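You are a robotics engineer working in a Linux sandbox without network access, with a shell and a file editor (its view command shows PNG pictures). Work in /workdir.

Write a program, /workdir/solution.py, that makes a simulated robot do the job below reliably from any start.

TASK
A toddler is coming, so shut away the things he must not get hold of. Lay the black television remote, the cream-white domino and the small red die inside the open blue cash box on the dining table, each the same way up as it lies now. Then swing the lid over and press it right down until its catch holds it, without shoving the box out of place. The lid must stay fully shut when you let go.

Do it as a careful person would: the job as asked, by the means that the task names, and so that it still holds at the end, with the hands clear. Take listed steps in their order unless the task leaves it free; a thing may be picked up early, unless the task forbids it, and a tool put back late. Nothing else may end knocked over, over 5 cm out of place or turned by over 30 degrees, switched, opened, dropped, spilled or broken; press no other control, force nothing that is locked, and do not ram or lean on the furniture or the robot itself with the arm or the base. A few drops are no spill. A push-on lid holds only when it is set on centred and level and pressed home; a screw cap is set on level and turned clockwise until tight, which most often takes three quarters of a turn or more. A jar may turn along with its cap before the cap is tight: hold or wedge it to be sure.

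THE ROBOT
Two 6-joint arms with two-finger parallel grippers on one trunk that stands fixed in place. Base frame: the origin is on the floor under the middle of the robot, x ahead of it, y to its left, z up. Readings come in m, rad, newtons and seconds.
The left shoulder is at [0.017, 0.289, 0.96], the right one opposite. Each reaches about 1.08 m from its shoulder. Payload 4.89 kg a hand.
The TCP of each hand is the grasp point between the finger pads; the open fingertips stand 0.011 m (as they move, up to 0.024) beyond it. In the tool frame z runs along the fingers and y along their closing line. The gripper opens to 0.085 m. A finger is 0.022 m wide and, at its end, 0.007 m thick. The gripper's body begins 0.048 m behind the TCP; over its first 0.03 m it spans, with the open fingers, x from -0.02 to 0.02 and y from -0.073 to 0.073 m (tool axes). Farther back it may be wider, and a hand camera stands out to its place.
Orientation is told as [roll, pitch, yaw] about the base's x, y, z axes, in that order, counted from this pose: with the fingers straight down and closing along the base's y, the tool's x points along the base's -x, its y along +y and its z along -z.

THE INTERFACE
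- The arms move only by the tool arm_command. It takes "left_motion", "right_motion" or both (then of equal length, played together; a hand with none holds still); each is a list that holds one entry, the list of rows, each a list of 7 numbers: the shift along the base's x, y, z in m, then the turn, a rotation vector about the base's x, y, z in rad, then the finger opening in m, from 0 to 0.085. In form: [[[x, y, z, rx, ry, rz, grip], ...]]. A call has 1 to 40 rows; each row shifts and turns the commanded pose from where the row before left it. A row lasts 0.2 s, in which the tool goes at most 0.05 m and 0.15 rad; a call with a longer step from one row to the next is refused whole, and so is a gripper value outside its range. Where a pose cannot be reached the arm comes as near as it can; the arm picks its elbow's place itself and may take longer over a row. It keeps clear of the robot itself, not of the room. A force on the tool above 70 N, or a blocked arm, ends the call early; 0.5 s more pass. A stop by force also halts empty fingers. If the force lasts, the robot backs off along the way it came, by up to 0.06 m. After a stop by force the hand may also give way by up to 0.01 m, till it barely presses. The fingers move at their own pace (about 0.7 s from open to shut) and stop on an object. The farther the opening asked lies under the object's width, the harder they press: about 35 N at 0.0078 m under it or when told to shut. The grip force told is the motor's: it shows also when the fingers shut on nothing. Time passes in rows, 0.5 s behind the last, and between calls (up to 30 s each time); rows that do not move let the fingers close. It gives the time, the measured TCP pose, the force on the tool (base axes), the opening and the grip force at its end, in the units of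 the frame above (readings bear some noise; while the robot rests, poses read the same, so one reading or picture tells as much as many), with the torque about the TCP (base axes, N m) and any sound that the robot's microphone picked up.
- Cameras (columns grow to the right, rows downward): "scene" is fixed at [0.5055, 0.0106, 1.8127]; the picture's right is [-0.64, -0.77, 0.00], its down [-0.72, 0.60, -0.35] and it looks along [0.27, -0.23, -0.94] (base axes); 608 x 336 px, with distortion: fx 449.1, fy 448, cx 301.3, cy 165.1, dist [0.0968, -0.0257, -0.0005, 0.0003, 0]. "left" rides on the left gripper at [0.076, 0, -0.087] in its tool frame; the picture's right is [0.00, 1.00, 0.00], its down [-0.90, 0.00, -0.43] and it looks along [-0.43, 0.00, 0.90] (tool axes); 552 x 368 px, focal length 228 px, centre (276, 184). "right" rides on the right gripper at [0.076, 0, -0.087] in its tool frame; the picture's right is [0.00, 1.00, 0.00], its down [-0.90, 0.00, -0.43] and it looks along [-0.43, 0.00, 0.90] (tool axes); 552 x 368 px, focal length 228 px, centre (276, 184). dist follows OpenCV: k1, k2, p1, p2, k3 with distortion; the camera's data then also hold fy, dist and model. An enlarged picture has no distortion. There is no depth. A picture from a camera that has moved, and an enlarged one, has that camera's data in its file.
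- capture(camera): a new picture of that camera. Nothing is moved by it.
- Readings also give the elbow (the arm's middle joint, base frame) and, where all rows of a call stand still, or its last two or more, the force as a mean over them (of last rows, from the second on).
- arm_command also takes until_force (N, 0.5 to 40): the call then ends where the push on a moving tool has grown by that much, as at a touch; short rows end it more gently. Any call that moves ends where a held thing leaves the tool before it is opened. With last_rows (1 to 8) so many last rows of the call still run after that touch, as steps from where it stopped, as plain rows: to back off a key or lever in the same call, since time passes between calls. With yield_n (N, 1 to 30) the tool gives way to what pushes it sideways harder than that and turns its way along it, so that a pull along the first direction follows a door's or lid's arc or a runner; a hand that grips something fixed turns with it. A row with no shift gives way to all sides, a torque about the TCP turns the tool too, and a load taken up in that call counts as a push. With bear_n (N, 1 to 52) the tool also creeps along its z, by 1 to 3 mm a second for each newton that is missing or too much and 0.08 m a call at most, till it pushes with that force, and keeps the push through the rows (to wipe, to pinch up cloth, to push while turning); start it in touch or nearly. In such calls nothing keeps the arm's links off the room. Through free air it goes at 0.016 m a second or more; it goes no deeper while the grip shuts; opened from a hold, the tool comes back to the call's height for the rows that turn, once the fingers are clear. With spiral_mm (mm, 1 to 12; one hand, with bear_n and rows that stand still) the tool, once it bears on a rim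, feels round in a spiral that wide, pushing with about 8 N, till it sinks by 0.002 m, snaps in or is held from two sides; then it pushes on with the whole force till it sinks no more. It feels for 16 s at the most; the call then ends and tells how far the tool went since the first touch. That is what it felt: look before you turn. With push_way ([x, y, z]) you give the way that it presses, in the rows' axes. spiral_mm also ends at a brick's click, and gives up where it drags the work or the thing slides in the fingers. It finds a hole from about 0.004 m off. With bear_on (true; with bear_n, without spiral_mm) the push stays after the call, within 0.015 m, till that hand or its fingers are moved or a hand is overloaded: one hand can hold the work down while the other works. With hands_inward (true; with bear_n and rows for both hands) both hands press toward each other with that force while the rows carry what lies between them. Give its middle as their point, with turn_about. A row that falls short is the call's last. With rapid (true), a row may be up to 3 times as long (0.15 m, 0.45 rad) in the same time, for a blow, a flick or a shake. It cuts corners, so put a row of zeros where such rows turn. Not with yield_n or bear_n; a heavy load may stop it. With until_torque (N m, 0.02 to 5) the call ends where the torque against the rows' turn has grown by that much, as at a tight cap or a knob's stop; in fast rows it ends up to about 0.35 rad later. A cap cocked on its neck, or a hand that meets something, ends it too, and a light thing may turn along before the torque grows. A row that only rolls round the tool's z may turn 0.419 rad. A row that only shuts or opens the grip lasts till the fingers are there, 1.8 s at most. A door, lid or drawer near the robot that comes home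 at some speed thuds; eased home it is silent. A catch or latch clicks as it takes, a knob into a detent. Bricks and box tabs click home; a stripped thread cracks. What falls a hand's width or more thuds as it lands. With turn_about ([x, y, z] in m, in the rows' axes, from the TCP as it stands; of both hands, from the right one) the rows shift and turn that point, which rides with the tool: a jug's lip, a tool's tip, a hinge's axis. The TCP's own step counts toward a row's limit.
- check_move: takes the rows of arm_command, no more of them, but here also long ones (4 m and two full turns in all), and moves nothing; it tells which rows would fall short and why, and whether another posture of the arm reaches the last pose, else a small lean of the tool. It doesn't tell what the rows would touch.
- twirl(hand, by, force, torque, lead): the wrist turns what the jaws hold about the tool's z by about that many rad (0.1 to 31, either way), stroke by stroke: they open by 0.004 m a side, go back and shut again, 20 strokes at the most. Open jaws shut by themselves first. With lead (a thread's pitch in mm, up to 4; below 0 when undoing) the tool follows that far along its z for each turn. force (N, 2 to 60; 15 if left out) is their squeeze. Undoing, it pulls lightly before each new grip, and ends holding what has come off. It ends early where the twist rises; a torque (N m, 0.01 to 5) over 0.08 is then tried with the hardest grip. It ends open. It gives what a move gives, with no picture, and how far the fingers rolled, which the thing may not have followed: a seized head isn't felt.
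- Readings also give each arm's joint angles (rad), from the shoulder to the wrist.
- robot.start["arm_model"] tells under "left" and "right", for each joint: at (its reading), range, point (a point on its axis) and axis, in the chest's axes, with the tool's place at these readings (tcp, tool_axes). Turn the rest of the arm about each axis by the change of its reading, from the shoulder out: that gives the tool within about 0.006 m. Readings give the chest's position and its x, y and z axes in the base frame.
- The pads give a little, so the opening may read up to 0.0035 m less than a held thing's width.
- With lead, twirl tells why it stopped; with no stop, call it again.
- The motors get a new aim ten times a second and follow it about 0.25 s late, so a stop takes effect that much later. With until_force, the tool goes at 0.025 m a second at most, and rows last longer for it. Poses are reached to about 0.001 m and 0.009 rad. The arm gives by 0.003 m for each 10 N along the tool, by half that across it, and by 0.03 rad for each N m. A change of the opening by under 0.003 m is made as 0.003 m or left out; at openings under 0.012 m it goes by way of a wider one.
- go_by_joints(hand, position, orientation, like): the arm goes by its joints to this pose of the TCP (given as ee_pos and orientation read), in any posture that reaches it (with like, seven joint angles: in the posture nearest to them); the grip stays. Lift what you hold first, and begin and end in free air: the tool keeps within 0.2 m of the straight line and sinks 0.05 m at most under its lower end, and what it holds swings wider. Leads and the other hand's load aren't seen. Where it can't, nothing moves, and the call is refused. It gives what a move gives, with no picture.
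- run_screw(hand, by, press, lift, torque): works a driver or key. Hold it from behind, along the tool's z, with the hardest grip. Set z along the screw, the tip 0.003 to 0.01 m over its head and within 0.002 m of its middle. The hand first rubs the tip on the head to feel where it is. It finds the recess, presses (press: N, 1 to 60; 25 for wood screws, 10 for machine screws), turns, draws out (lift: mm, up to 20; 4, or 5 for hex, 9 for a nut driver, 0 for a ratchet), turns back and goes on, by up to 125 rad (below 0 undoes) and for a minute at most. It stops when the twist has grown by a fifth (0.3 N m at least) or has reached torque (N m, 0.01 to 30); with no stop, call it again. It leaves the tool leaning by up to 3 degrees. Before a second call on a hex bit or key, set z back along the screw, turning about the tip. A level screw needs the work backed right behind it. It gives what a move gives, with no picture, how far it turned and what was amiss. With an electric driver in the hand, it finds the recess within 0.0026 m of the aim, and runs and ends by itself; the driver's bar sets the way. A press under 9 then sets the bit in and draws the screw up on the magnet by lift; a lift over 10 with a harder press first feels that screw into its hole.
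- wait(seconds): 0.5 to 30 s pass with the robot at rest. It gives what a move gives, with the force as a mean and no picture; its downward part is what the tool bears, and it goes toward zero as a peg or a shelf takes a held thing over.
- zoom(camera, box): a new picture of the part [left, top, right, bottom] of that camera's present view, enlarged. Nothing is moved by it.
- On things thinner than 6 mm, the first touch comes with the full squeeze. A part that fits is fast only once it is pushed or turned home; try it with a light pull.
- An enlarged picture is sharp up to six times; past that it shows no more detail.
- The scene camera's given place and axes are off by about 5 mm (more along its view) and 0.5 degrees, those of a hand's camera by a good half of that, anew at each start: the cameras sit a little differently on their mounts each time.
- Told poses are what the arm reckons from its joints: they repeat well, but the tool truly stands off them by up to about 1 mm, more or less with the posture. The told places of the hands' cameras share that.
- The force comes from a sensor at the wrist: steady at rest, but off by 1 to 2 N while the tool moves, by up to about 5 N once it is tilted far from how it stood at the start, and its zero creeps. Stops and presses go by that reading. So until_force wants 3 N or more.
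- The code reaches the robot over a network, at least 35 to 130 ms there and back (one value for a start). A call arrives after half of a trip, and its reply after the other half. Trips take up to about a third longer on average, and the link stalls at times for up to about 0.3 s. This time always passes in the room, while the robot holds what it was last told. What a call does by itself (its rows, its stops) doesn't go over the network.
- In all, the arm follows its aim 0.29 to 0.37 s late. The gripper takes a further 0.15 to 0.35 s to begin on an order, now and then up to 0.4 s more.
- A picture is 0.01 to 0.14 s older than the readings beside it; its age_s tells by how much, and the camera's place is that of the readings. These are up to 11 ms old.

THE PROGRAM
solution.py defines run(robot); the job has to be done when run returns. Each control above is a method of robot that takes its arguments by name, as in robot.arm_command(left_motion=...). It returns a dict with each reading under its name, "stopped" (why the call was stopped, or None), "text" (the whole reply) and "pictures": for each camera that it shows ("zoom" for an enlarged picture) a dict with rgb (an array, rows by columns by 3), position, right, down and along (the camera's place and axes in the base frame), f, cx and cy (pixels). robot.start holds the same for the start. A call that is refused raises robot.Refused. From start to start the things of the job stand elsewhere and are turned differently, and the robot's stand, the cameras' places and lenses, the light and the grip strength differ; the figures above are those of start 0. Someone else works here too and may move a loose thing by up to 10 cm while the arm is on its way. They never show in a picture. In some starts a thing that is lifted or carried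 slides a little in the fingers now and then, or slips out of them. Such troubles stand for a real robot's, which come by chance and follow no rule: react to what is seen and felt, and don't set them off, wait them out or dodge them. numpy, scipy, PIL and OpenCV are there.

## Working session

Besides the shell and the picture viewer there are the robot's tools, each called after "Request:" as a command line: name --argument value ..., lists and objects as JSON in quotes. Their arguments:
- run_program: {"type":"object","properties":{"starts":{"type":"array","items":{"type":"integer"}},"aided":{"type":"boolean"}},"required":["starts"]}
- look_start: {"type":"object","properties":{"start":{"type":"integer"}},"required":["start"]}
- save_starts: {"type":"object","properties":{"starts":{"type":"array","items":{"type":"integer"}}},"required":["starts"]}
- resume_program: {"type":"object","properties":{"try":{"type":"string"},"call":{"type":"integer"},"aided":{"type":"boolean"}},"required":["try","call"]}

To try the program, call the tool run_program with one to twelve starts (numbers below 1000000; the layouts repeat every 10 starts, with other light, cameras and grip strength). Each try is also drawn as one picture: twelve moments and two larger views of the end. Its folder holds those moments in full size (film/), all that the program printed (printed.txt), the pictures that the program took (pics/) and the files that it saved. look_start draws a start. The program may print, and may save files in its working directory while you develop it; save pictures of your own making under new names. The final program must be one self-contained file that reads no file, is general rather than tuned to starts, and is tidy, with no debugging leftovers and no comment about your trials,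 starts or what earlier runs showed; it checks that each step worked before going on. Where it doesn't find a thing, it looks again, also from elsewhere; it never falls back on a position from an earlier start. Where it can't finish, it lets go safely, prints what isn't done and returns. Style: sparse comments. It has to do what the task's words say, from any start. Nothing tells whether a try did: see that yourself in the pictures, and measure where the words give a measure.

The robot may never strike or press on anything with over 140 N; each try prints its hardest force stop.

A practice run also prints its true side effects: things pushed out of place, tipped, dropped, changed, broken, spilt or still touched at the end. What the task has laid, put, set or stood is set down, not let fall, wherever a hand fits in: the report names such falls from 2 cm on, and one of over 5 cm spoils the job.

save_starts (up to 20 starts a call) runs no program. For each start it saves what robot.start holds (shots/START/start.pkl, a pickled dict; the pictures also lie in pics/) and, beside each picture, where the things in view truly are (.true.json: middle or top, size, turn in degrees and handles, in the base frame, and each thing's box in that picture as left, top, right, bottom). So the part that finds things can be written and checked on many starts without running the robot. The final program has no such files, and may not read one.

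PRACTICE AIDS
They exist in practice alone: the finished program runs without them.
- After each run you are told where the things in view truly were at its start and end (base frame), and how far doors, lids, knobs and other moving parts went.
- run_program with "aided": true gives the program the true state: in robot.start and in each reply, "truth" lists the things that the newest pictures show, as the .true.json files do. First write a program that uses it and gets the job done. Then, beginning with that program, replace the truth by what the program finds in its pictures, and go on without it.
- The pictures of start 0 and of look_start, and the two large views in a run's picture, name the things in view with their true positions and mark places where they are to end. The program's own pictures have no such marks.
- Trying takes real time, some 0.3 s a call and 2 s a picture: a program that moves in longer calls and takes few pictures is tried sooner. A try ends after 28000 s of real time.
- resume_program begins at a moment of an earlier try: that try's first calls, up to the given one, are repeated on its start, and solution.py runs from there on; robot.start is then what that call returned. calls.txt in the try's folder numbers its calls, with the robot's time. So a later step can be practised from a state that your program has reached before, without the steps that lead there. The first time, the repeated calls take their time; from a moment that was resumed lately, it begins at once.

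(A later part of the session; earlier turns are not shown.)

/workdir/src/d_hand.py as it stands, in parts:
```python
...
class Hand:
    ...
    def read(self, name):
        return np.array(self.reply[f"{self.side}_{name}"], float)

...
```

```bash
cd /workdir && sed -n 60,145p src/b_plan.py
```

```text
        vias[:, 3:5] += lean * np.cross(outward, UP)[:, :2]
        yield vias


def detours(arm, box, start, goal):
    """First guesses for a load: low, round the near end of the box."""
    for gap, height, swing in product((0.05, 0.07), (CARRY, OVER_RIM), np.radians(np.arange(-180, 180, 15))):
        vias = start + np.outer([0, 0.2, 0.9, 1], goal - start)
        local = box.to_local(vias[:, :3])
        local[:, 0], local[1:3, 2] = box.near_end(arm) * (BOX_HALF[0] + gap), height
        vias[:, :3], vias[:, 5] = box.to_room(local), (start[5] + goal[5]) / 2 + swing
        yield vias


def find_path(arm, world, pose, goal, grasp, opening):
    """Stops, as poses of what is held, that lead clear of everything; a load stays level, low and over the table."""
    balls, solids = grasp.balls(arm, opening), world.solids(grasp.thing)
    ends, end_strain = arm.judge(np.array([pose, goal]), balls, solids, world.table)
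    start, goal = grasp.lie(pose), grasp.lie(goal)
    yaws = arm.posture(grasp.tool(line(start, goal)))[2]
    goal[5] += yaws[-1] - np.unwrap(yaws)[-1]

    @lru_cache(None)
    def rate_leg(leg):
        lies = line(*np.reshape(leg, (2, 6)))
        clearance, strain = arm.judge(grasp.tool(lies), balls, solids, world.table)
        dislike = 1 + 7 * shortfall(clearance, 0.03)
        if grasp.thing:
            height = lies[:, 2] - world.table
            dislike += 20 * height + 100 * np.maximum(height - OVER_RIM - 0.01, 0) + 8 * (lies[:, 3:5] ** 2).sum(1)
            dislike += 6 * shortfall(world.inland(lies[:, :3]), 0.06)
        change = lies[-1] - lies[0]
        cost = dislike.mean() * (np.linalg.norm(change[:3]) + 0.08 * np.linalg.norm(change[3:]))
        return cost + 60 * (strain.max() + max(min(0.02, ends.min()) - clearance.min(), 0)), clearance.min(), strain.max()

    def legs(vias):
        stops = np.array([start, *vias, goal])
        return np.array([rate_leg(tuple(leg)) for leg in np.c_[stops[:-1], stops[1:]]]).T

    def rate(vias):
        return legs(vias)[0].sum() + 0.03 * len(vias)

    def rank(vias, wanted=0.01):
        _, clearance, strain = legs(vias)
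        return clearance.min() < min(wanted, ends.min() - 0.002) or strain.max() > end_strain.max() + 0.004, rate(vias)

    def improve(vias, tries, key):
        for _ in range(tries if len(vias) else 0):
            first, last = np.sort(random.integers(len(vias), size=2))
            other = vias.copy()
            other[first:last + 1] += spread * random.normal(size=6) * (random.random(6) < 0.4) * random.uniform(0.05, 1.2)
            vias = min(vias, other, key=key)
        return vias

    vias, random, spread = np.zeros((0, 6)), np.random.default_rng(), np.array([0.03, 0.03, 0.025, 0.12, 0.12, 0.4])
    if rank(vias, 0.025)[0]:
        seeds = sorted(arches(arm, world, start, goal), key=rate)[:4]
        if grasp.thing:
            seeds[2:] = sorted(detours(arm, world.box, start, goal), key=rate)[:5]
        vias = improve(min((improve(seed, 130, rate) for seed in seeds), key=rank), 400, rank)
        for _ in range(len(vias)):
            vias = min([vias, *(np.delete(vias, k, axis=0) for k in range(len(vias)))], key=rank)
    if rank(vias)[0]:
        raise Trouble("no free path")
    return np.array([start, *vias, goal])


def way_out(arm, world, pose, balls, solids):
    """Cost and direction of the best straight way between this pose and the free air."""
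    backward = -axes_of(pose)[:, 2]
    ways = unit(np.array([backward + UP, UP, backward, backward - 0.5 * world.box.axes[:, 1]]))
    poses = shifted(pose, ways[:, None] * np.linspace(0, APPROACH, 4)[:, None]).reshape(-1, 6)
    clearance, strain = np.reshape(arm.judge(poses, balls, solids, world.support(pose[:3]), touching=True), (2, 4, 4))
    costs = 2 * shortfall(clearance, 0.025).mean(1) + 8 * shortfall(clearance.min(1), 0.02) + 0.02 * np.arange(4)
    costs += NEVER * ((strain.max(1) > 0) | (clearance.min(1) < 0.002))
    return costs.min(), ways[costs.argmin()]


def side_grasps(thing, awkward=False):
    """Pads flat on two opposite sides and the tool tilted about the closing line; awkward ones get at cramped things."""
    height = thing.size[2]
    gap = min(height / 5, 0.004)
    across, back = np.meshgrid(np.linspace(-PAD_HALF, PAD_HALF, 23), np.linspace(0, 0.03, 31))
    for quarter, tilt, share, slack, skew in product(
            (0, 2) if thing.long else range(4),
            np.radians(np.arange(-60, 61, 7.5) if awkward else np.arange(-45, 46, 5)),
```

```bash
cd /workdir && cat src/c_vision.py
```

```text
# ---------------------------------------------------------------- seeing

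def blur(image, sigma):
    return cv2.GaussianBlur(image, (0, 0), sigma)


def soft(values):
    return values / (1 + np.abs(values))


def sample(image, pixels):
    flat = pixels.reshape(-1, 2).astype(np.float32)
    rows = np.resize(flat, (len(flat) // 1024 + 1, 1024, 2))
    values = cv2.remap(image, rows, None, cv2.INTER_LINEAR, borderMode=cv2.BORDER_REPLICATE)
    return values.ravel()[:len(flat)].reshape(pixels.shape[:-1])


class View:
    """A picture, its camera and the parts of it that the camera's own hand leaves free."""

    def __init__(self, picture, arm=None, opening=WIDE, mount=(0,) * 6, tint=None):
        rgb, self.f, self.centre = picture["rgb"], picture["f"], np.array([picture["cx"], picture["cy"]]) - 0.5
        if "dist" in picture:
            lens = np.array([[self.f, 0, self.centre[0]], [0, picture["fy"], self.centre[1]], [0, 0, 1]])
            rgb = cv2.undistort(rgb, lens, np.array(picture["dist"]), None, lens * [1, self.f / picture["fy"], 1])
        self.told = np.array(picture["position"]), np.c_[picture["right"], picture["down"], picture["along"]]
        self.remount(np.array(mount))
        self.free = np.pad(np.ones((rgb.shape[0] - 6, rgb.shape[1] - 6), np.float32), 3)
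        self.pads = []
        if arm is not None:
            self.mask_hand(arm, opening)
        if tint is None:
            pixels = rgb[self.free > 0][::7] + 1.0
            pale = pixels[pixels.min(1) >= np.median(pixels.min(1))]
            tint = np.median(pale / pale.mean(1, keepdims=True), axis=0)
        self.tint = tint
        self.rgb = blur((rgb / tint).astype(np.float32), 0.7)
        self.red, self.green, self.blue = np.log(self.rgb + 12).transpose(2, 0, 1)

    def remount(self, mount):
        """Corrects the camera's told place by a shift and a turn in its own axes."""
        eye, axes = self.told
        self.eye, self.axes = eye + axes @ mount[:3], axes @ turn(mount[3:])

    def project(self, points):
        local = (points - self.eye) @ self.axes
        return local[..., :2] / np.maximum(local[..., 2:], 0.01) * self.f + self.centre

    def cover(self, shapes):
        """Mask of the convex hulls of groups of points."""
        mask = np.zeros(self.free.shape, np.uint8)
        for shape in shapes:
            if ((shape - self.eye) @ self.axes[:, 2]).max() > 0:
                cv2.fillConvexPoly(mask, cv2.convexHull(np.round(self.project(shape) * 4).astype(np.int32)), 1, shift=2)
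        return mask.astype(np.float32)

    def mask_hand(self, arm, opening):
        tip, face = tip_reach(opening), opening / 2
        pad = corners((-PAD_HALF, face, tip - 0.035), (PAD_HALF, face + 0.0075, tip))
        finger = corners((-0.014, face - 0.003, tip - 0.045), (0.014, face + 0.012, tip + 0.003))
        links = np.r_[corners((-0.02, face - 0.003, tip - 0.055), (0.016, face + 0.034, tip - 0.042)),
                      corners((-0.02, 0.004, -0.085), (0.02, 0.06, -0.075))]
        palm = corners((-0.036, 0, -0.1), (0.036, 0.045, -0.068))
        eye, axes = self.told
        parts = [eye + (part * [1, side, 1] - arm.camera) @ arm.camera_axes @ axes.T
                 for part in (pad, finger, links, palm) for side in (-1, 1)]
        self.pads = parts[:2]
        self.free *= 1 - self.cover(parts)

    def box_blue(self, least=0.12):
        return np.clip((self.blue - 0.7 * self.red - 0.3 * self.green - least) / 0.3, 0, 1)


def box_shapes(box):
    """Points whose convex hulls are the box's body and its lid, with their rounded edges."""
    angles = np.radians(np.add.outer(np.arange(0, 360, 90), [0, 30, 60, 90]))
    middles = np.array([[1, 1], [-1, 1], [-1, -1], [1, -1]])[:, None] * (BOX_HALF - 0.007)

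    def ring(radius, height):
        points = middles + radius * np.stack([np.cos(angles), np.sin(angles)], axis=-1)
        return np.c_[points.reshape(-1, 2), np.full(16, height)]

    body = np.r_[ring(0.007, 0), ring(0.007, RIM)]
    lid = np.r_[ring(0.007, 0), ring(0.007, 0.019), ring(0.004, 0.025), ring(-0.002, LID_THICK)] - HINGE * [0, 1, 0]
    return [box.to_room(body), box.to_room(HINGE + lid @ about(0, box.lid).T)]


def search_box(views):
    """The open box, roughly, with nothing known beforehand; None where there is none."""
    seeds, gains = [], []
    for view in views:
        blue = view.box_blue() * view.free
        gains.append((3 * blue - view.free) / (2 * blue.sum() + 2000))
        _, _, stats, middles = cv2.connectedComponentsWithStats((blue > 0.9).astype(np.uint8))
        for k in 1 + np.argsort(-stats[1:, 4])[:2]:
            ray = view.axes @ [*(middles[k] - view.centre), view.f]
            for area, yaw in product((0.02, 0.03, 0.04, 0.055, 0.07), np.radians(np.arange(0, 360, 30))):
                seeds.append([*(view.eye + ray * np.sqrt(area / stats[k, 4]) - about(2, yaw) @ [0, -0.06, 0.08]), yaw])

    def misfit(values):
        shapes = box_shapes(Box(np.array(values[:3]), values[3]))
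        return -np.mean([np.vdot(view.cover(shapes), gain) for view, gain in zip(views, gains)])

    simplex = np.r_[np.zeros((1, 4)), np.diag([0.04, 0.04, 0.04, 0.3])]
    fits = [minimize(misfit, seed, method="Nelder-Mead", options=dict(initial_simplex=seed + simplex, xatol=0.002, fatol=0.002))
            for seed in sorted(seeds, key=misfit)[:16]]
    best = min(fits, key=lambda fit: fit.fun, default=None)
    return Box(best.x[:3], best.x[3]) if best and best.fun < -0.2 else None


def trace(view, shape, inside, free, reach, count):
    """Points on a convex shape's outline, as blends of its corners, with their normals and the edges found there."""
    pixels = view.project(shape)
    hull = cv2.convexHull(pixels.astype(np.float32), returnPoints=False)[:, 0]
    sides = pixels[np.roll(hull, -1)] - pixels[hull]
    ends = np.r_[0, np.cumsum(np.linalg.norm(sides, axis=1))]
    side, share = np.divmod(np.interp(np.linspace(0, ends[-1], count, False), ends, np.arange(len(ends))), 1)
    side, share, one = side.astype(int), share[:, None], np.eye(len(shape))
    blends = one[hull[side]] * (1 - share) + one[np.roll(hull, -1)[side]] * share
    middles, normals = view.project(blends @ shape), unit(sides[side] @ [[0, -1], [1, 0]])
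    steps = np.arange(-reach, reach + 0.1, 0.5)
    probes = middles[:, None] + steps[:, None] * normals[:, None]
    profiles = sample(inside, probes)
    good = (sample(free, probes).min(1) > 0.9) & (profiles[:, 0] > 0.5) & (profiles[:, -1] < 0.5)
    if reach > 5:
        offsets = steps[np.cumsum(profiles - 0.5, axis=1).argmax(1)]
    else:
        rise = np.diff(sample(view.rgb[..., 0], probes), axis=1)
        peaks = np.maximum(rise - 0.6 * rise.max(1, keepdims=True), 0) + 1e-6
        offsets = peaks @ (steps[1:] - 0.25) / peaks.sum(1)
    return blends[good], normals[good], (middles + offsets[:, None] * normals)[good]


def fit_box(views, box, mount):
    """Fits the outlines of the box and the finger pads to a hand's views; gives the box and how the camera sits."""
    values = np.r_[box.foot, box.yaw, box.lid, 0, mount]
    usual = np.r_[values[:5], np.zeros(7)]
    spread = np.r_[0.02, 0.02, 0.02, 0.1, 0.03, 1, np.repeat([0.003, 0.005], 3)]

    def shapes_for(values):
        for view in views:
            view.remount(values[6:])
        return box_shapes(Box(values[:3], *values[3:5]))

    def misses(values):
        shapes, bleed = shapes_for(values), values[5]
        return np.concatenate([((view.project(blends @ (shapes + view.pads)[part]) - found) * normals).sum(1) + bleed
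                               for view, part, blends, normals, found in traces])

    for reach in (16, 12, 7, 4, 4):
        shapes, traces = shapes_for(values), []
        for view in views:
            blue, light = view.box_blue(), view.rgb[..., 1]
            dark = np.clip(1.2 - 2 * light / np.percentile(light, 75), 0, 1)
            for k in (0, 1):
                free = view.free * (1 - view.cover([shapes[1 - k]]))
                traces.append((view, k, *trace(view, shapes[k], blue, free, reach, 150)))
                traces.append((view, 2 + k, *trace(view, view.pads[k], dark, 1 - blue, reach, 40)))
        for _ in range(3):
            miss = misses(values)
            slopes = np.array([misses(values + step) - miss for step in 1e-4 * np.diag(spread)]).T / 1e-4
            weights = 0.1 / (1 + (miss / (0.2 * reach)) ** 2)
            pull = slopes.T @ (weights * miss) + (values - usual) / spread
            values = values - spread * np.linalg.solve(slopes.T * weights @ slopes + np.eye(12), pull)
    if (np.abs(misses(values)) < 1.5).sum() < 50 * len(views):
        raise Trouble("the box's outline does not fit the pictures")
    return Box(values[:3], *values[3:5]), values[6:]


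def pooled(views, images, masks, points):
    """Mean of the images over all views and over the last axis of points, which is a function of the view."""
    total = weight = 0
    for view, image, mask in zip(views, images, masks):
        pixels = view.project(points(view))
        total, weight = total + sample(image * mask, pixels).mean(-1), weight + sample(mask, pixels).mean(-1)
    return total / (weight + 0.3)


def find_edge(views, box):
    """The table's edge toward the robot, where its grey gives way to wood, as inward direction and offset."""
    angles, gaps = np.meshgrid(np.radians(np.arange(-45, 46, 1.0)), np.arange(0.09, 0.7, 0.004))
    axes = about(2, angles.ravel())
    inward, feet = axes[:, :, 0], box.foot - gaps.reshape(-1, 1) * axes[:, :, 0]
    points = feet[:, None] + np.linspace(-0.45, 0.45, 25)[:, None] * axes[:, None, :, 1]
    wood = [np.clip((view.red - view.blue) / 0.3, 0, 1) for view in views]
    masks = [view.free * (1 - view.cover(box_shapes(box))) for view in views]
    outer, inner = (pooled(views, wood, masks, lambda _: points + shift * inward[:, None]) for shift in (-0.006, 0.006))
    best = np.argmax(outer - inner)
    if outer[best] - inner[best] < 0.15:
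        raise Trouble("the table's edge is not to be seen")
    return inward[best], feet[best] @ inward[best]


def find_bowl(views, world):
    """The foot of the glass bowl, a round patch of fine detail that keeps its place in all views, or None."""
    feet = (world.box.foot + flat_grid(0.6, 0.008)).reshape(-1, 3)
    feet = feet[(world.inland(feet) > 0.1) & (np.min([wall.distance(feet) for wall in world.box.walls()], axis=0) > 0.07)]
    circle = about(2, np.arange(24) * np.pi / 12)[:, :, 0]
    details = [np.clip(blur(np.abs(view.green - blur(view.green, 1.5)), 1.0) / 0.02 - 0.4, 0, 1) for view in views]
    masks = [cv2.erode(view.free * (1 - view.cover(box_shapes(world.box))), np.ones((7, 7))) for view in views]

    def on_ring(radius, height):
        middles = feet[:, None] + UP * height
        return pooled(views, details, masks, lambda view: middles + radius * unit(np.cross(middles - view.eye, circle)))

    scores = on_ring(0.03, 0.015) + sum(weight * on_ring(share * BOWL_RADIUS, BOWL_MIDDLE)
                                        for share, weight in ((0.81, 1), (0.94, 1), (1.12, -2)))
    return feet[scores.argmax()] if scores.max() > 1 else None


def clear_of(view, world, name):
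    """Where in the view nothing stands before the table or the box's inside, but for the named thing."""
    body, _ = box_shapes(world.box)
    mouth = world.box.to_room(corners((*-INNER_HALF, RIM), (*INNER_HALF, RIM)))
    others = [thing.solid() for thing in world.things.values() if thing.name != name]
    shapes = [solid.middle + corners(-solid.half - 0.001, solid.half + 0.001) @ solid.axes.T
              for solid in world.box.lid_solids() + others]
    if world.bowl is not None:
        directions = unit(np.array(list(product((-2, -1, 1, 2), repeat=3))))
        shapes.append(world.bowl + UP * BOWL_MIDDLE + BOWL_RADIUS * directions)
    clear = 1 - cv2.dilate(view.cover([body]), np.ones((3, 3))) + view.cover([mouth])
    return view.free * clear * (1 - view.cover(shapes)) > 0


def look_of(view, world, name):
    """A picture in which the thing is lighter than the table and the box's floor; NaN where it would be hidden."""
    if name == "remote":
        look = -view.green / 0.2 - 10 * view.box_blue(0.3)
    elif name == "domino":
        look = (view.red - view.blue + view.green) / 0.12
    else:
        look = (view.red - view.green) / 0.15
    return np.where(clear_of(view, world, name), look, np.nan)


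def outline_scores(layers, thing, spots, step, count=8):
    """How well the thing's four sides show, about 1 at best, if it lies at each of the spots (x, y, z, yaw)."""
    length, width, height = thing.size
    normals = about(2, np.arange(4) * np.pi / 2)[:, None, :, 0]
    along = np.linspace(-0.75, 0.75, count)[:, None] * np.cross(UP, normals)
    axes = about(2, spots[:, 3]).transpose(0, 2, 1)[:, None]
    points = spots[:, None, None, :3] + ((normals + along) * [length / 2, width / 2, 0]) @ axes
    normals = normals @ axes
    total = weight = marks = 0
    for view, look in layers:
        facing = ((view.eye - points[:, :, :1]) * normals).sum(-1, keepdims=True) > 0
        rim = points + UP * height * (~facing | (thing.name == "domino"))
        reach = max(step, 1.2 * np.linalg.norm(view.eye - spots[0, :3]) / view.f)
        inner, outer = (sample(look, view.project(rim + k * reach * normals)) for k in (-1, 1))
        contrast = soft(inner - outer)
        if thing.name == "domino":
            # In a shadow the domino is darker than the table, but its dark middle line still shows.
            contrast = np.maximum(contrast, -0.35 * contrast)
            bar = (rim[:, 0] + rim[:, 2, ::-1]) / 2
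            left, middle, right = (sample(look, view.project(bar + k * (0.002 + reach) * normals[:, 0])) for k in (-1, 0, 1))
            marks = marks + np.nansum(soft(np.minimum(left, right) - middle).clip(0), axis=-1) / count
        total, weight = total + np.nansum(contrast, axis=-1) / count, weight + np.isfinite(contrast).mean(-1)
    sides = (total + 0.03) / (weight + 0.15)
    return 0.6 * sides.mean(-1) + 0.4 * sides.min(-1) + 0.25 * marks / (weight.mean(-1) + 0.15)


def likely_spots(layers, world, thing, radius):
    """A few distinct spots within the radius of the thing's foot where its outline fits roughly."""
    length, width, height = thing.size
    cell = width / 6
    feet = thing.foot + flat_grid(radius, cell)
    feet[..., 2] = world.support(feet)
    edges = [soft(np.hypot(*np.gradient(sample(look, view.project(feet + UP * height / 2))))) ** 2 for view, look in layers]
    edges = np.nansum(edges, axis=0) / (np.isfinite(edges).sum(0) + 0.3)
    busy = blur(edges, np.sqrt(length * width) / cell / 2).ravel()
    feet = feet.reshape(-1, 3)[np.argsort(-busy)]
    feet = feet[(world.inland(feet) > width / 3) & (world.inland(feet) < TABLE_REACH)][:2000]
    yaws = np.arange(0, thing.period, 2.5 * cell / length)
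    spots = np.c_[np.repeat(feet, len(yaws), axis=0), np.tile(yaws, len(feet))]
    if not len(spots):
        return []
    scores, best = outline_scores(layers, thing, spots, cell, 3), []
    for _ in range(6):
        best.append(spots[scores.argmax()])
        scores[np.linalg.norm(spots[:, :2] - best[-1][:2], axis=1) < width] = -1
    return best


def find_thing(views, world, thing, radius, known=True):
    """The thing as it lies within the radius of its foot, or None; a place already known needs less evidence."""
    layers = [(view, look_of(view, world, thing.name)) for view in views]
    length, width, _ = thing.size
    random, best, best_score = np.random.default_rng(0), None, 0.48 if thing.name == "domino" else 0.42
    for spot in [np.r_[thing.foot, thing.yaw]] * known + likely_spots(layers, world, thing, radius):
        spots, scores = spot[None], np.zeros(1)
        for scale in width / 6 * np.array([1, 1, 0.6, 0.35, 0.2, 0.1]):
            spots = np.repeat(spots[np.argsort(-scores)[:4]], 40, axis=0)
            spots[1:] += scale * random.normal(size=spots[1:].shape) * [0.7, 0.7, 0, 2 / length]
            spots[:, 2] = world.support(spots[:, :3])
            spots[:, 3] = thing.yaw + wrap(spots[:, 3] - thing.yaw, thing.period)
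            moved = np.linalg.norm(spots[:, :3] - thing.foot, axis=1) + abs(spots[:, 3] - thing.yaw) * (length - width) / 2
            scores = outline_scores(layers, thing, spots, max(scale, width / 16)) + known * 0.12 * np.exp(-(moved / width) ** 2)
        if scores.max() > best_score:
            best, best_score = spots[scores.argmax()], scores.max()
    return None if best is None else replace(thing, foot=best[:3], yaw=best[3])


def shows_top(view, thing):
    """Whether the remote's red key or the domino's dark line faces up."""
    top, axes = thing.foot + UP * thing.size[2], about(2, thing.yaw)
    if thing.long:
        ends = np.array([[[x * side, 0, 0] for x in np.arange(0.058, 0.08, 0.002)] for side in (-1, 1)])
        redness = sample(view.red - view.green, view.project(top + ends @ axes.T))
        return np.ptp(np.median(redness, axis=1)) > 0.08
    across = np.array([[[x, y, 0] for y in (-0.005, 0, 0.005)] for x in np.arange(-0.007, 0.007, 0.0004)])
    light = sample(view.green, view.project(top + across @ axes.T)).mean(1)
    return min(light[:5].max(), light[-5:].max()) - light[5:-5].min() > 0.1


def count_pips(view, world, die):
    """The pips on those faces of the die that show clearly, as pairs of a number in FACES and a count."""
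    clear, middle, readings = clear_of(view, world, "die").astype(np.float32), die.solid().middle, []
    patch = flat_grid(0.01, 0.0005)
    offset = np.abs(patch).max(-1)
    ring = (np.abs(np.linalg.norm(flat_grid(0.003, 0.0005), axis=-1) - 0.0025) < 0.0003).astype(np.uint8)
    for face, normal in enumerate(FACES @ about(2, die.yaw).T):
        across = np.cross(UP, normal) if face % 5 else about(2, die.yaw)[:, 0]
        pixels = view.project(middle + normal * die.size[0] / 2 + patch @ np.array([across, np.cross(normal, across), normal]))
        facing = unit(view.eye - middle) @ normal
        if facing < 0.42 or sample(clear, pixels)[offset < 0.0051].min() < 0.5:
            continue
        white = blur(sample(view.green, pixels), 1)
        strength = (white - cv2.dilate(white, ring)) * (offset < 0.007)
        dots = (strength > max(0.08, 0.45 * strength.max())).astype(np.uint8)
        pips = (cv2.connectedComponentsWithStats(dots)[3][1:] - 20) * 0.0005
        between = (offset < 0.0046) & (cv2.dilate(dots, np.ones((7, 7))) == 0)
        if not len(pips):
            # The six is blank, which only a sharp view without glare can tell.
            sharp = np.linalg.norm(view.eye - middle) / view.f / facing < 0.001
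            if sharp and sample(view.red - view.green, pixels)[between].min() > 0.25:
                readings.append((face, 6))
        elif len(pips) < 6 and np.linalg.norm(pips.mean(0)) < 0.003:
            radii = np.sort(np.linalg.norm(pips - pips.mean(0), axis=1))
            regular = np.abs(radii - 0.0052 * (np.arange(len(pips)) >= len(pips) % 2)).max() < 0.0015
            if regular and (white[between] < white[dots > 0].mean() - 0.15).all():
                readings.append((face, len(pips)))
    return readings


def settle(readings, question):
    """The answer that the readings of the die's faces bear out, or None; opposite faces add up to seven."""
    support = {}
    for up, ahead, left in product(range(1, 7), repeat=3):
        faces = (up, ahead, left, 7 - ahead, 7 - left, 7 - up)
        if len(set(faces)) == 6:
            votes = sum(0.7 if count == 6 else 1 for face, count in readings if faces[face] == count)
            support[question(faces)] = max(support.get(question(faces), 0), votes)
    best, second = sorted(support, key=support.get, reverse=True)[:2]
    return best if support[best] - support[second] > 0.9 else None
```

```bash
cd /workdir && ls runs/012_start54 runs/012_start54/* | head -40; cat runs/012_start54/events.txt; cat t_c.py; cat tx.py; cat m2.py
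```

```text
runs/012_start54/calls.txt
runs/012_start54/events.txt
runs/012_start54/film.png
runs/012_start54/log.pkl
runs/012_start54/printed.txt
runs/012_start54/solution.py
runs/012_start54/texts.txt

runs/012_start54:
calls.txt
events.txt
film.png
log.pkl
printed.txt
solution.py
texts.txt
 15    37 read_die -> (1, [(0, 1), (3, 3)])
 15    37 survey -> [ 0.8812 -0.0312  0.7891] 0.002 lid 104.6 bowl [ 1.1052 -0.2632  0.7891] | ['remote [ 0.8485 -0.3068  0.7891] -27', 'domino [ 0.7413 -0.1875  0.7891] -35', 'die [ 0.9334 -0.4023  0.7891] 3'] {'remote': True, 'domino': True, 'die': 1}
 15    37 take remote [ 0.8485 -0.3068  0.7891] -27 w0.046 o0.064 cost 1.6 skew 0.0 turn False pose [ 0.8163 -0.2905  0.8172 -0.2372 -0.4668 -0.4701]
 17    43 confirm -> remote [ 0.8489 -0.3059  0.7891] -27
 19    46 confirm -> remote [ 0.8484 -0.307   0.7891] -27
 21    51    touch [ 0.1037 -0.3051  8.3559] (4, 0.001) [0.  0.3 1.3]
 24    55 take -> 0.0461
 24    55 lay remote [ 0.8702 -0.0361  0.7931] 0
 31    80    touch [0.4556 0.2456 8.449 ] (3, 0.001) [-0.1  0.4 -0.1]
 34    84 lay -> 
 36    87 check_box -> ['domino [ 0.7413 -0.1875  0.7891] -35', 'die [ 0.9334 -0.4023  0.7891] 3', 'remote [ 0.8693 -0.0354  0.7931] -2']
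 36    87 take domino [ 0.7413 -0.1875  0.7891] -35 w0.048 o0.066 cost 0.2 skew 0.0 turn False pose [ 0.7396 -0.1899  0.815   0.3232 -0.223   0.9669]
 40    98 confirm -> domino [ 0.7395 -0.1877  0.7891] -35
 42   100 confirm -> domino [ 0.7399 -0.1877  0.7891] -35
 44   105    touch [-0.1375 -0.3459  8.084 ] (4, 0.001) [0.5 0.9 0.4]
 47   110 take -> 0.0481
 47   110 lay domino [ 0.7912 -0.3312  0.7891] 315
 50   117    touch [ 0.2486 -0.4118  8.677 ] (3, 0.001) [0.3 0.3 0.3]
 53   122 lay -> 
 53   122 take domino [ 0.7912 -0.3312  0.7891] 315 w0.048 o0.066 cost 0.1 skew 0.0 turn False pose [ 0.7898 -0.3326  0.814   0.1234 -0.1234  0.7854]
 55   125 confirm -> domino [ 0.792  -0.3311  0.7891] 315
 57   127 confirm -> domino [ 0.792  -0.3314  0.7891] 315
 59   132    touch [0.1893 0.477  8.1107] (4, 0.001) [0.1 0.5 1.2]
 62   137 take -> 0.0481
 62   137 lay domino [0.8258 0.0137 0.7931] 188
 67   156    touch [-0.8236 -0.6822  8.4658] (3, 0.001) [-0.2  0.   1.4]
 70   160 lay -> 
 72   165 check_box -> ['die [ 0.9334 -0.4023  0.7891] 3', 'remote [ 0.8694 -0.0354  0.7931] -2', 'domino [0.8251 0.0123 0.7931] 186']
 72   165 take die [ 0.9334 -0.4023  0.7891] 3 w0.016 o0.034 cost 0.1 skew 0.0 turn False pose [ 0.9334 -0.4037  0.8177  0.0871  0.005  -1.5131]
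 76   177 confirm -> die [ 0.9337 -0.4011  0.7891] 3
 78   179 confirm -> die [ 0.9335 -0.3999  0.7891] 3
 80   184    touch [-0.0212 -0.6277  8.1108] (4, 0.001) [0.5 0.1 1.8]
 83   189 take -> 0.016
 83   189 lay die [ 0.8117 -0.0809  0.7931] -1
 85   198 recover stopped in row 6 (right hand): the held thing left the tool; the commanded pose is now the measured one pose [ 0.7084 -0.1926  0.8596 -0.0016 -0.117  -0.3608] width 0.0043
 99   225 survey -> [ 0.8811 -0.0312  0.7898] 0.001 lid 104.8 bowl [ 1.1051 -0.2712  0.7898] | ['remote [ 0.8706 -0.0375  0.7938] 0', 'domino [0.8253 0.0114 0.7938] 189', 'die [ 0.7294 -0.2109  0.7898] -39'] {'remote': True, 'domino': True, 'die': 1}
103   233 read_die -> (3, [(0, 4), (0, 4), (3, 1)])
103   233 wrong_face -> 3
103   233 take die [ 0.7282 -0.2107  0.7898] -37 w0.016 o0.034 cost 0.5 skew 0.0 turn False pose [ 0.7266 -0.2128  0.819   0.1385 -0.1062  0.9168]
106   240 confirm -> die [ 0.7286 -0.2111  0.7898] -37
108   243 confirm -> die [ 0.729  -0.2114  0.7898] -37
110   248    touch [-0.634   0.029   7.3968] (4, 0.001) [0.4 0.5 1.3]
113   252 take -> 0.016
113   252 lay die [ 0.7911 -0.3312  0.7898] 315
116   259    touch [ 0.3808 -0.3367  7.1379] (3, 0.001) [-0.2  0.3  0.8]
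119   264 lay -> 
129   284 read_die -> (4, [(0, 4), (0, 4), (1, 5), (0, 4), (4, 1)])
129   284 wrong_face -> 4
129   284 take die [ 0.7911 -0.3299  0.7898] 236 w0.016 o0.034 cost 0.7 skew 0.0 turn True pose [ 0.7781 -0.3211  0.8184 -0.2948 -0.4327 -0.598 ]
131   287 confirm -> die [ 0.7911 -0.3287  0.7898] 236
133   290 confirm -> die [ 0.7894 -0.3288  0.7898] 236
135   295    touch [ 0.0052 -0.122   7.7839] (4, 0.001) [-0.4 -0.1  1.5]
138   299 take -> 0.016
138   299 lay die [ 0.7911 -0.3312  0.7898] 120
141   310    touch [ 0.3336  0.1624 11.1772] (3, 0.001) [ 0.2 -0.3  0.2]
144   314 lay -> 
146   321 read_die -> (0, [(0, 1)])
146   321 wrong_face -> 0
146   321 take die [ 0.7915 -0.3315  0.7898] 121 w0.016 o0.034 cost 0.0 skew 0.0 turn False pose [ 0.7927 -0.3308  0.8183 -0.0443  0.0752  0.5328]
148   324 confirm -> die [ 0.7913 -0.3315  0.7898] 121
150   327 confirm -> die [ 0.7908 -0.3313  0.7898] 121
152   332    touch [-0.0798 -0.1375  7.682 ] (4, 0.001) [-0.3  0.   1.3]
155   336 take -> 0.016
155   336 lay die [ 0.8112 -0.0813  0.7938] 1
159   350    touch [ 1.1679 -0.088  68.1108] (4, 0.004) [ 0.8 -0.2  0.1]
159   350 recover the die does not come to rest where it should pose [ 0.8124 -0.0828  0.8954  0.0911 -0.0055 -1.5543] width 0.0160
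160   352 lay die [ 0.7911 -0.3312  0.7898] 120
178   393 survey -> [ 0.9352 -0.0473  0.789 ] 0.296 lid 105.1 bowl [ 1.1032 -0.2633  0.789 ] | ['remote [ 0.9249 -0.057   0.793 ] 18', 'domino [ 0.8666 -0.0235  0.793 ] 204', 'die [ 0.8188 -0.268   0.789 ] -1'] {'remote': True, 'domino': True, 'die': 1}
186   413 read_die -> (3, [(0, 2), (0, 2), (0, 2), (3, 2), (0, 2), (3, 1)])
186   413 wrong_face -> 3
186   413 take die [ 0.8166 -0.2675  0.789 ] -2 w0.016 o0.034 cost 0.7 skew 0.0 turn True pose [ 0.8008 -0.2671  0.8177 -0.014  -0.5234 -0.0268]
188   415 confirm -> die [ 0.8164 -0.2674  0.789 ] -2
190   418 confirm -> die [ 0.8147 -0.2671  0.789 ] -2
192   422    touch [0.0987 0.1328 8.2637] (4, 0.001) [0.  0.1 0.9]
195   427 take -> 0.016
195   427 lay die [ 0.7852 -0.3473  0.789 ] 270
200   443    touch [ 0.0176 -0.2802 10.257 ] (3, 0.001) [-1.2 -0.6  1. ]
203   448 lay -> 
205   455 read_die -> (0, [(0, 1)])
205   455 wrong_face -> 0
205   455 take die [ 0.7845 -0.3472  0.789 ] 267 w0.016 o0.034 cost 0.0 skew 0.0 turn False pose [ 0.7831 -0.3472  0.8175 -0.004  -0.0872 -0.0459]
207   458 confirm -> die [ 0.7846 -0.3475  0.789 ] 267
209   461 confirm -> die [ 0.784  -0.3471  0.789 ] 267
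211   466    touch [ 0.1261 -0.1656  8.1618] (4, 0.001) [-0.4  0.   1.2]
214   470 take -> 0.016
214   470 lay die [ 0.8883 -0.1178  0.793 ] 197
219   486    touch [-0.4481 -0.3747  9.5907] (3, 0.001) [-0.3  0.   1.1]
222   491 lay -> 
224   496 check_box -> ['remote [ 0.925  -0.0578  0.793 ] 17', 'domino [ 0.867 -0.024  0.793] 204', 'die [ 0.8893 -0.119   0.793 ] 201']
226   500 lid_stands -> True
233   526 lid_stands -> False
236   538    touch [0.4008 0.3044 8.4917] (3,) [-0.4 -0.1  1. ]
239   547    touch [0.4008 0.3044 8.7917] (3,) [-0.8 -0.3  1. ]
240   549 press_lid -> True
### 229 arm_command heard: click
from t_plan import *
import re
arm,world=layout(4); world.things={}
t=open('runs/012_start54/texts.txt').read().split('### ')[1:]
def P(k):
    g=lambda n: np.array(eval(re.search(n+r': (\[.*?\])',t[k-1]).group(1)))
    return pose_of(g('right_ee_pos'),Rotation.from_euler('xyz',g('right_orientation')).as_matrix()@DOWN),g('right_ft_force'),g('right_elbow')
for k in range(120,160):
    if 'arm_command' not in t[k-1][:30]: continue
    try: a=P(k-1)[0]
    except Exception: a=prev
    b,f,e=P(k); prev=b
    a,b=arm.unwound([a,b]); ps=line(a,b,0.005); balls=hand_balls(0.016,arm.camera)
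    cl=arm.judge(ps,balls,world.box.walls()+world.box.lid_solids(),0)[0]
    print(k,b.round(3),f,'min clear %.3f end %.3f'%(cl.min(),cl[-1]))
import sys,re
t=open(sys.argv[1]+'/texts.txt').read().split('### ')[1:]
for k in range(int(sys.argv[2]),int(sys.argv[3])+1):
    L=t[k-1].split('\n'); keep=[L[0][:110]]+[l for l in L[1:] if l and not re.match(r'left|chest|right_(moment|joint|elbow|grasp)|right joints|picture|age',l)]
    print(' | '.join(keep)[:520])
import pickle,cv2,numpy as np,glob,sys,re
def montage(ims,n,path,scale=1.0):
    ims=[cv2.resize(i,None,fx=scale,fy=scale,interpolation=cv2.INTER_AREA) if scale!=1 else i for i in ims]
    while len(ims)%n: ims.append(ims[0]*0)
    cv2.imwrite(path,np.vstack([np.hstack(ims[i:i+n]) for i in range(0,len(ims),n)]))
if __name__=='__main__':
    ims=[]
    for d in sorted(glob.glob(sys.argv[1])):
        for e in pickle.load(open(d+'/log.pkl','rb')):
            if re.fullmatch(sys.argv[2],e['tag']):
                im=cv2.resize(e['pic']['rgb'][...,::-1].copy(),(552,368)); cv2.putText(im,f"{d.split('start')[1]} {e['tag']}",(5,20),0,0.7,(0,255,0),2); ims.append(im)
    montage(ims,int(sys.argv[3]),'v/a.png',float(sys.argv[4]))
```

```bash
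cd /workdir && python - <<'E'
t=open('runs/012_start54/texts.txt').read().split('### ')[1:]
for k in range(155,166): print(t[k-1][:1100]); print()
E
cat runs/012_start54/printed.txt; sed -n 150,166p runs/012_start54/calls.txt | cut -c1-300; python t_c.py | tail -5; cat t_plan.py
```

```text
155 arm_command {}
clock: 336.4
left_ee_pos: [0.4603, 0.6301, 1.2401]
left_orientation: [0.0, 0.0, 0.0]
left_ft_force: [-0.1, 0.7, -0.1]
left_moment: [-0.13, -0.04, -0.02]
left_grip_width: 0.0851
left_grasp_force: 0.0
left_joint angles: [-0.784, -0.112, 0.0, 1.424, 1.312, 1.571, -0.784]
left_elbow: [0.0319, 0.3818, 1.3821]
right_ee_pos: [0.7935, -0.3297, 0.8467]
right_orientation: [-0.002, 0.093, 0.529]
right_ft_force: [-0.4, -0.1, -0.3]
right_moment: [0.01, -0.06, -0.01]
right_grip_width: 0.016
right_grasp_force: 42.9
right_joint angles: [-0.044, 0.766, 0.0, 1.255, 1.946, 1.623, -0.571]
right_elbow: [0.355, -0.4261, 1.266]
right joints allow a turn about the tool's z of: [3.491, -2.443]
chest position: [0.0001, -0.0001, 0.9599]
chest axes: [[1.0, 0.0, 0.0], [0.0, 1.0, 0.0], [0.0, 0.0, 1.0]]


156 arm_command {}
clock: 342.1
left_ee_pos: [0.4602, 0.63, 1.2401]
left_orientation: [0.0, 0.0, 0.0]
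left_ft_force: [0.4, 0.9, -0.1]
left_moment: [-0.15, 0.04, -0.01]
left_grip_width: 0.0851
left_grasp_force: 0.1
left_joint angles: [-0.784, -0.112, 0.0, 1.424, 1.312, 1.571, -0.784]
left_elbow: [0.0319, 0.3818, 1.3821]
right_ee_pos: [0.7067, -0.2157, 0.8556]
right_orientation: [0.075, -0.147, -0.253]
right_ft_force: [0.3, -0.5, 0.2]
right_moment: [0.09, 0.04, 0.02]
right_grip_width: 0.016
right_grasp_force: 42.5
right_joint angles: [0.099, 0.545, 0.0, 1.703, 2.412, 1.552, 0.349]
right_elbow: [0.2779, -0.391, 1.324]
right joints allow a turn about the tool's z of: [2.618, -3.316]
chest position: [0.0, -0.0001, 0.9599]
chest axes: [[1.0, 0.0, 0.0001], [0.0, 1.0, 0.0], [-0.0001, 0.0, 1.0]]


157 arm_command {}
clock: 345.0
left_ee_pos: [0.4602, 0.63, 1.2402]
left_orientation: [0.0, 0.0, 0.0]
left_ft_force: [-0.2, 0.6, 0.0]
left_moment: [-0.1, -0.05, -0.01]
left_grip_width: 0.0851
left_grasp_force: 0.0
left_joint angles: [-0.784, -0.112, 0.0, 1.424, 1.312, 1.571, -0.784]
left_elbow: [0.0319, 0.3818, 1.3821]
right_ee_pos: [0.7155, -0.0865, 0.8928]
right_orientation: [0.063, -0.101, -0.537]
right_ft_force: [-3.5, -0.9, -1.9]
right_moment: [0.14, -0.25, -0.06]
right_grip_width: 0.016
right_grasp_force: 43.0
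right_joint angles: [0.298, 0.63, 0.0, 1.422, 2.168, 1.602, 0.831]
right_elbow: [0.2971, -0.34, 1.3031]
right joints allow a turn about the tool's z of: [2.094, -3.84]
chest position: [0.0, -0.0001, 0.9599]
chest axes: [[1.0, 0.0, 0.0001], [0.0, 1.0, 0.0], [-0.0001, 0.0, 1.0]]


158 arm_command {}
clock: 348.8
left_ee_pos: [0.4601, 0.63, 1.2402]
left_orientation: [0.0, 0.0, 0.0]
left_ft_force: [0.1, 0.5, 0.4]
left_moment: [-0.09, 0.0, -0.02]
left_grip_width: 0.0851
left_grasp_force: 0.0
left_joint angles: [-0.784, -0.112, 0.0, 1.424, 1.312, 1.571, -0.784]
left_elbow: [0.0319, 0.3818, 1.3821]
right_ee_pos: [0.8117, -0.0824, 0.8981]
right_orientation: [0.01, 0.092, -1.553]
right_ft_force: [-4.7, -0.8, 1.0]
right_moment: [-0.01, -0.51, -0.24]
right_grip_width: 0.016
right_grasp_force: 42.9
right_joint angles: [0.232, 0.864, 0.0, 0.965, 1.859, 1.482, 1.787]
right_elbow: [0.3731, -0.3391, 1.2359]
right joints allow a turn about the tool's z of: [1.222, -4.712]
chest position: [0.0, -0.0001, 0.9599]
chest axes: [[1.0, 0.0, 0.0002], [0.0, 1.0, 0.0], [-0.0002, 0.0, 1.0]]


159 arm_command {'until_force': 4}
clock: 350.0
left_ee_pos: [0.4605, 0.63, 1.24]
left_orientation: [0.0, 0.0, 0.0]
left_ft_force: [0.7, 1.0, -0.1]
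left_moment: [-0.17, 0.08, -0.01]
left_grip_width: 0.0851
left_grasp_force: 0.2
left_joint angles: [-0.784, -0.112, 0.0, 1.424, 1.312, 1.571, -0.784]
left_elbow: [0.0319, 0.3818, 1.3821]
right_ee_pos: [0.8124, -0.0828, 0.8954]
right_orientation: [0.007, 0.091, -1.554]
right_ft_force: [0.8, -0.2, 0.1]
right_moment: [0.02, 0.02, 0.01]
right_grip_width: 0.016
right_grasp_force: 42.2
right_joint angles: [0.232, 0.869, 0.0, 0.962, 1.857, 1.484, 1.785]
right_elbow: [0.3739, -0.3388, 1.2349]
right joints allow a turn about the tool's z of: [1.222, -4.712]
chest position: [0.0002, -0.0001, 0.9599]
chest axes: [[1.0, 0.0, -0.0001], [0.0, 1.0, 0.0], [0.0001, 0.0, 1.0]]
stopped in row 3 (right hand): the force on the tool changed by as much as was asked; the commanded pose now lies on the row's line, as far along as the tool got


160 arm_command {}
clock: 352.3
left_ee_pos: [0.4604, 0.63, 1.2401]
left_orientation: [0.0, 0.0, 0.0]
left_ft_force: [0.6, 0.9, 0.4]
left_moment: [-0.15, 0.08, -0.02]
left_grip_width: 0.0851
left_grasp_force: 0.1
left_joint angles: [-0.784, -0.112, 0.0, 1.424, 1.312, 1.571, -0.784]
left_elbow: [0.0319, 0.3818, 1.3821]
right_ee_pos: [0.8124, -0.0847, 0.9233]
right_orientation: [-0.007, 0.091, -1.547]
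right_ft_force: [-0.1, -0.1, -0.6]
right_moment: [0.01, -0.02, 0.0]
right_grip_width: 0.016
right_grasp_force: 42.5
right_joint angles: [0.229, 0.857, 0.0, 0.908, 1.775, 1.48, 1.777]
right_elbow: [0.371, -0.34, 1.2378]
right joints allow a turn about the tool's z of: [1.222, -4.712]
chest position: [0.0001, -0.0001, 0.9599]
chest axes: [[1.0, 0.0, 0.0], [0.0, 1.0, 0.0], [0.0, 0.0, 1.0]]


161 arm_command {}
clock: 357.9
left_ee_pos: [0.4603, 0.63, 1.2401]
left_orientation: [0.0, 0.0, 0.0]
left_ft_force: [1.0, 1.2, 0.2]
left_moment: [-0.19, 0.12, -0.02]
left_grip_width: 0.0851
left_grasp_force: 0.1
left_joint angles: [-0.784, -0.112, 0.0, 1.424, 1.312, 1.571, -0.784]
left_elbow: [0.0319, 0.3818, 1.3821]
right_ee_pos: [0.7102, -0.0843, 0.8791]
right_orientation: [0.157, -0.056, -0.721]
right_ft_force: [0.1, 0.1, 0.3]
right_moment: [0.0, 0.02, 0.01]
right_grip_width: 0.016
right_grasp_force: 43.1
right_joint angles: [0.279, 0.616, 0.0, 1.506, 2.285, 1.532, 0.998]
right_elbow: [0.294, -0.346, 1.3069]
right joints allow a turn about the tool's z of: [1.92, -4.014]
chest position: [0.0001, -0.0001, 0.9599]
chest axes: [[1.0, 0.0, 0.0], [0.0, 1.0, 0.0], [0.0, 0.0, 1.0]]


162 arm_command {}
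clock: 361.0
left_ee_pos: [0.4604, 0.63, 1.2401]
left_orientation: [0.0, 0.0, 0.0]
left_ft_force: [1.1, 1.0, -0.1]
left_moment: [-0.15, 0.14, -0.01]
left_grip_width: 0.0851
left_grasp_force: 0.2
left_joint angles: [-0.784, -0.112, 0.0, 1.424, 1.312, 1.571, -0.784]
left_elbow: [0.0319, 0.3818, 1.3821]
right_ee_pos: [0.7102, -0.2251, 0.8517]
right_orientation: [0.047, -0.11, -0.157]
right_ft_force: [0.0, 0.6, -0.3]
right_moment: [-0.06, 0.02, -0.01]
right_grip_width: 0.016
right_grasp_force: 43.1
right_joint angles: [0.086, 0.562, 0.0, 1.667, 2.346, 1.552, 0.243]
right_elbow: [0.2851, -0.394, 1.32]
right joints allow a turn about the tool's z of: [2.793, -3.142]
chest position: [0.0001, -0.0001, 0.9599]
chest axes: [[1.0, 0.0, 0.0], [0.0, 1.0, 0.0], [0.0, 0.0, 1.0]]


163 arm_command {}
clock: 363.4
left_ee_pos: [0.4603, 0.63, 1.2401]
left_orientation: [0.0, 0.0, 0.0]
left_ft_force: [0.8, 1.3, 0.1]
left_moment: [-0.19, 0.1, -0.03]
left_grip_width: 0.0851
left_grasp_force: 0.1
left_joint angles: [-0.784, -0.112, 0.0, 1.424, 1.312, 1.571, -0.784]
left_elbow: [0.0319, 0.3818, 1.3821]
right_ee_pos: [0.778, -0.3116, 0.8467]
right_orientation: [-0.002, 0.047, 0.408]
right_ft_force: [-1.1, 0.3, 0.2]
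right_moment: [-0.04, -0.14, 0.02]
right_grip_width: 0.0049
right_grasp_force: 0.1
right_joint angles: [-0.028, 0.721, 0.0, 1.347, 2.025, 1.593, -0.436]
right_elbow: [0.3399, -0.4211, 1.279]
right joints allow a turn about the tool's z of: [3.491, -2.618]
chest position: [0.0001, -0.0001, 0.9599]
chest axes: [[1.0, 0.0, 0.0], [0.0, 1.0, 0.0], [0.0, 0.0, 1.0]]
stopped in row 9 (right hand): the held thing left the tool; the commanded pose is now the measured one


164 arm_command {}
clock: 364.9
left_ee_pos: [0.4603, 0.63, 1.2401]
left_orientation: [0.0, 0.0, 0.0]
left_ft_force: [0.9, 1.1, 0.1]
left_mean force: [0.65, 1.21, 0.08]
left_moment: [-0.16, 0.11, -0.03]
left_grip_width: 0.0851
left_grasp_force: 0.1
left_joint angles: [-0.784, -0.112, 0.0, 1.424, 1.312, 1.571, -0.784]
left_elbow: [0.0319, 0.3818, 1.3821]
right_ee_pos: [0.7781, -0.3117, 0.8467]
right_orientation: [-0.003, 0.049, 0.408]
right_ft_force: [-0.5, 0.2, 0.6]
right_mean force: [-0.65, 0.19, 0.16]
right_moment: [-0.03, -0.06, 0.01]
right_grip_width: 0.0128
right_grasp_force: 0.0
right_joint angles: [-0.028, 0.721, 0.0, 1.346, 2.025, 1.593, -0.436]
right_elbow: [0.3399, -0.4211, 1.279]
right joints allow a turn about the tool's z of: [3.491, -2.618]
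chest position: [0.0001, -0.0001, 0.9599]
chest axes: [[1.0, 0.0, 0.0], [0.0, 1.0, 0.0], [0.0, 0.0, 1.0]]


165 arm_command {}
clock: 367.1
left_ee_pos: [0.4604, 0.63, 1.2401]
left_orientation: [0.0, 0.0, 0.0]
left_ft_force: [0.6, 1.3, 0.3]
left_moment: [-0.21, 0.07, -0.03]
left_grip_width: 0.0851
left_grasp_force: 0.0
left_joint angles: [-0.784, -0.112, 0.0, 1.424, 1.312, 1.571, -0.784]
left_elbow: [0.0319, 0.3818, 1.3821]
right_ee_pos: [0.7794, -0.3108, 0.9219]
right_orientation: [-0.003, 0.047, 0.408]
right_ft_force: [-0.2, -0.5, -0.1]
right_moment: [0.06, -0.03, 0.0]
right_grip_width: 0.0128
right_grasp_force: 0.1
right_joint angles: [-0.026, 0.649, 0.0, 1.262, 1.869, 1.593, -0.435]
right_elbow: [0.3172, -0.4199, 1.299]
right joints allow a turn about the tool's z of: [3.491, -2.618]
chest position: [0.0001, -0.0001, 0.9599]
chest axes: [[1.0, 0.0, 0.0], [0.0, 1.0, 0.0], [0.0, 0.0, 1.0]]


Setback: stopped in row 6 (right hand): the held thing left the tool; the commanded pose is now the measured one
Setback: the die does not come to rest where it should
Done: all three things are in the box and its lid is latched.
calls 240 clock 549.1
150 327.2 s zoom
151 329.3 s arm_command
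152 332.0 s arm_command
153 333.1 s arm_command
154 334.9 s arm_command
155 336.4 s arm_command
156 342.1 s arm_command
157 345.0 s arm_command
158 348.8 s arm_command
159 350.0 s arm_command
160 352.3 s arm_command
161 357.9 s arm_command
162 361.0 s arm_command
163 363.4 s arm_command
164 364.9 s arm_command
165 367.1 s arm_command
166 370.4 s arm_command
155 [ 0.794 -0.33   0.847 -0.049  0.079  0.529] [-0.4 -0.1 -0.3] min clear 0.091 end 0.093
156 [ 0.707 -0.216  0.856  0.036 -0.161 -0.247] [ 0.3 -0.5  0.2] min clear 0.025 end 0.032
157 [ 0.716 -0.086  0.893  0.003 -0.119 -0.534] [-3.5 -0.9 -1.9] min clear 0.021 end 0.035
158 [ 0.812 -0.082  0.898  0.092 -0.008 -1.553] [-4.7 -0.8  1. ] min clear 0.022 end 0.026
159 [ 0.812 -0.083  0.895  0.091 -0.005 -1.554] [ 0.8 -0.2  0.1] min clear 0.025 end 0.025
import os; os.environ['OPENBLAS_NUM_THREADS']='1'
import sys,pickle,json,time,numpy as np
exec(compile(open('src/a_geom.py').read(),'src/a_geom.py','exec')); exec(compile(open('src/b_plan.py').read(),'src/b_plan.py','exec'))
NAMES={'television remote':'remote','domino':'domino','dice':'die'}
np.set_printoptions(suppress=True,linewidth=200)
def layout(s):
    st=pickle.load(open(f'shots/{s}/start.pkl','rb')); T={t['name']:t for t in json.load(open(f'shots/{s}/pics/000_scene.true.json'))['things']}
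    arm=Arm(st,'right')
    c=T['cash box']['top']; box=Box(np.array([c[0],c[1],.79]),0.); world=World(box); world.edge=(np.array([1.,0,0]),c[0]-0.22); world.bowl=box.foot+[.23,-.23,0]
    for n,m in NAMES.items(): t=T[n]; world.things[m]=Thing(m,np.array([*t['centre'][:2],.79]),np.radians(t['yaw']),SIZES[m])
    return arm,world
def show(arm,world,mv,t1,label):
    g=mv.grasp; th=g.thing; box=world.box; held=g.turned or g
    pose=g.holding(th.foot,th.yaw+g.skew); goal=held.holding(mv.goal.foot,mv.goal.yaw); inb=box.covers(mv.goal.foot)
    c1=arm.judge(pose[None],hand_balls(g.opening,arm.camera),world.solids(th),world.support(th.foot),True)[0][0]; c2=arm.judge(goal[None],held.balls(arm,g.width+.008),world.solids(th),.79+.004*inb,True)[0][0]
    t=time.time()
    try:
        st=find_path(arm,world,shifted(pose,g.way*min(CARRY/g.way[2],APPROACH) if not box.covers(th.foot) else g.way*APPROACH),shifted(goal,UP*(OVER_RIM if inb else CARRY)),held,g.width)
        ls=np.concatenate([line(a,b) for a,b in zip(st,st[1:])]); cl,sr=arm.judge(held.tool(ls),held.balls(arm,g.width),world.solids(th),world.table); d=np.linalg.norm(np.diff(ls[:,:3],axis=0),axis=1)
        p='n%d c%.3f s%.3f zmax%.3f zmean%.3f high%.2f len%.2f in%.3f lean%.0f'%(len(st),cl.min(),sr.max(),ls[:,2].max()-.79,(ls[1:,2]-.79)@d/d.sum(),d[ls[1:,2]>.84].sum(),d.sum(),world.inland(ls[:,:3]).min(),np.degrees(np.abs(ls[:,3:5]).max()))
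    except Trouble as e: p='NO PATH'
    print(label,box.to_local(th.foot)[:2].round(2),'w%d o%d cost %.1f %.1f'%(g.width*1e3,g.opening*1e3,g.cost,mv.cost),np.degrees(pose[3:]).round(),'c%.3f'%c1,'box' if inb else 'TURN' if g.turned else 'ASIDE',box.to_local(mv.goal.foot)[:2].round(3),np.degrees(goal[3:]).round(),'c%.3f'%c2,'|',p,'t %.1f %.1f'%(t1,time.time()-t),flush=True)
if __name__=='__main__':
  for s in range(int(sys.argv[1]),10,2):
    arm,world=layout(s)
    for n in SIZES:
      for k in range(3):
        t=time.time(); mv=plan_stowing(arm,world,world.things[n])
        if mv.grasp is None: print(s,n,'NONE'); break
        show(arm,world,mv,time.time()-t,f'{s} {n}'); world.things[n]=mv.goal
        if world.box.covers(mv.goal.foot): break
```

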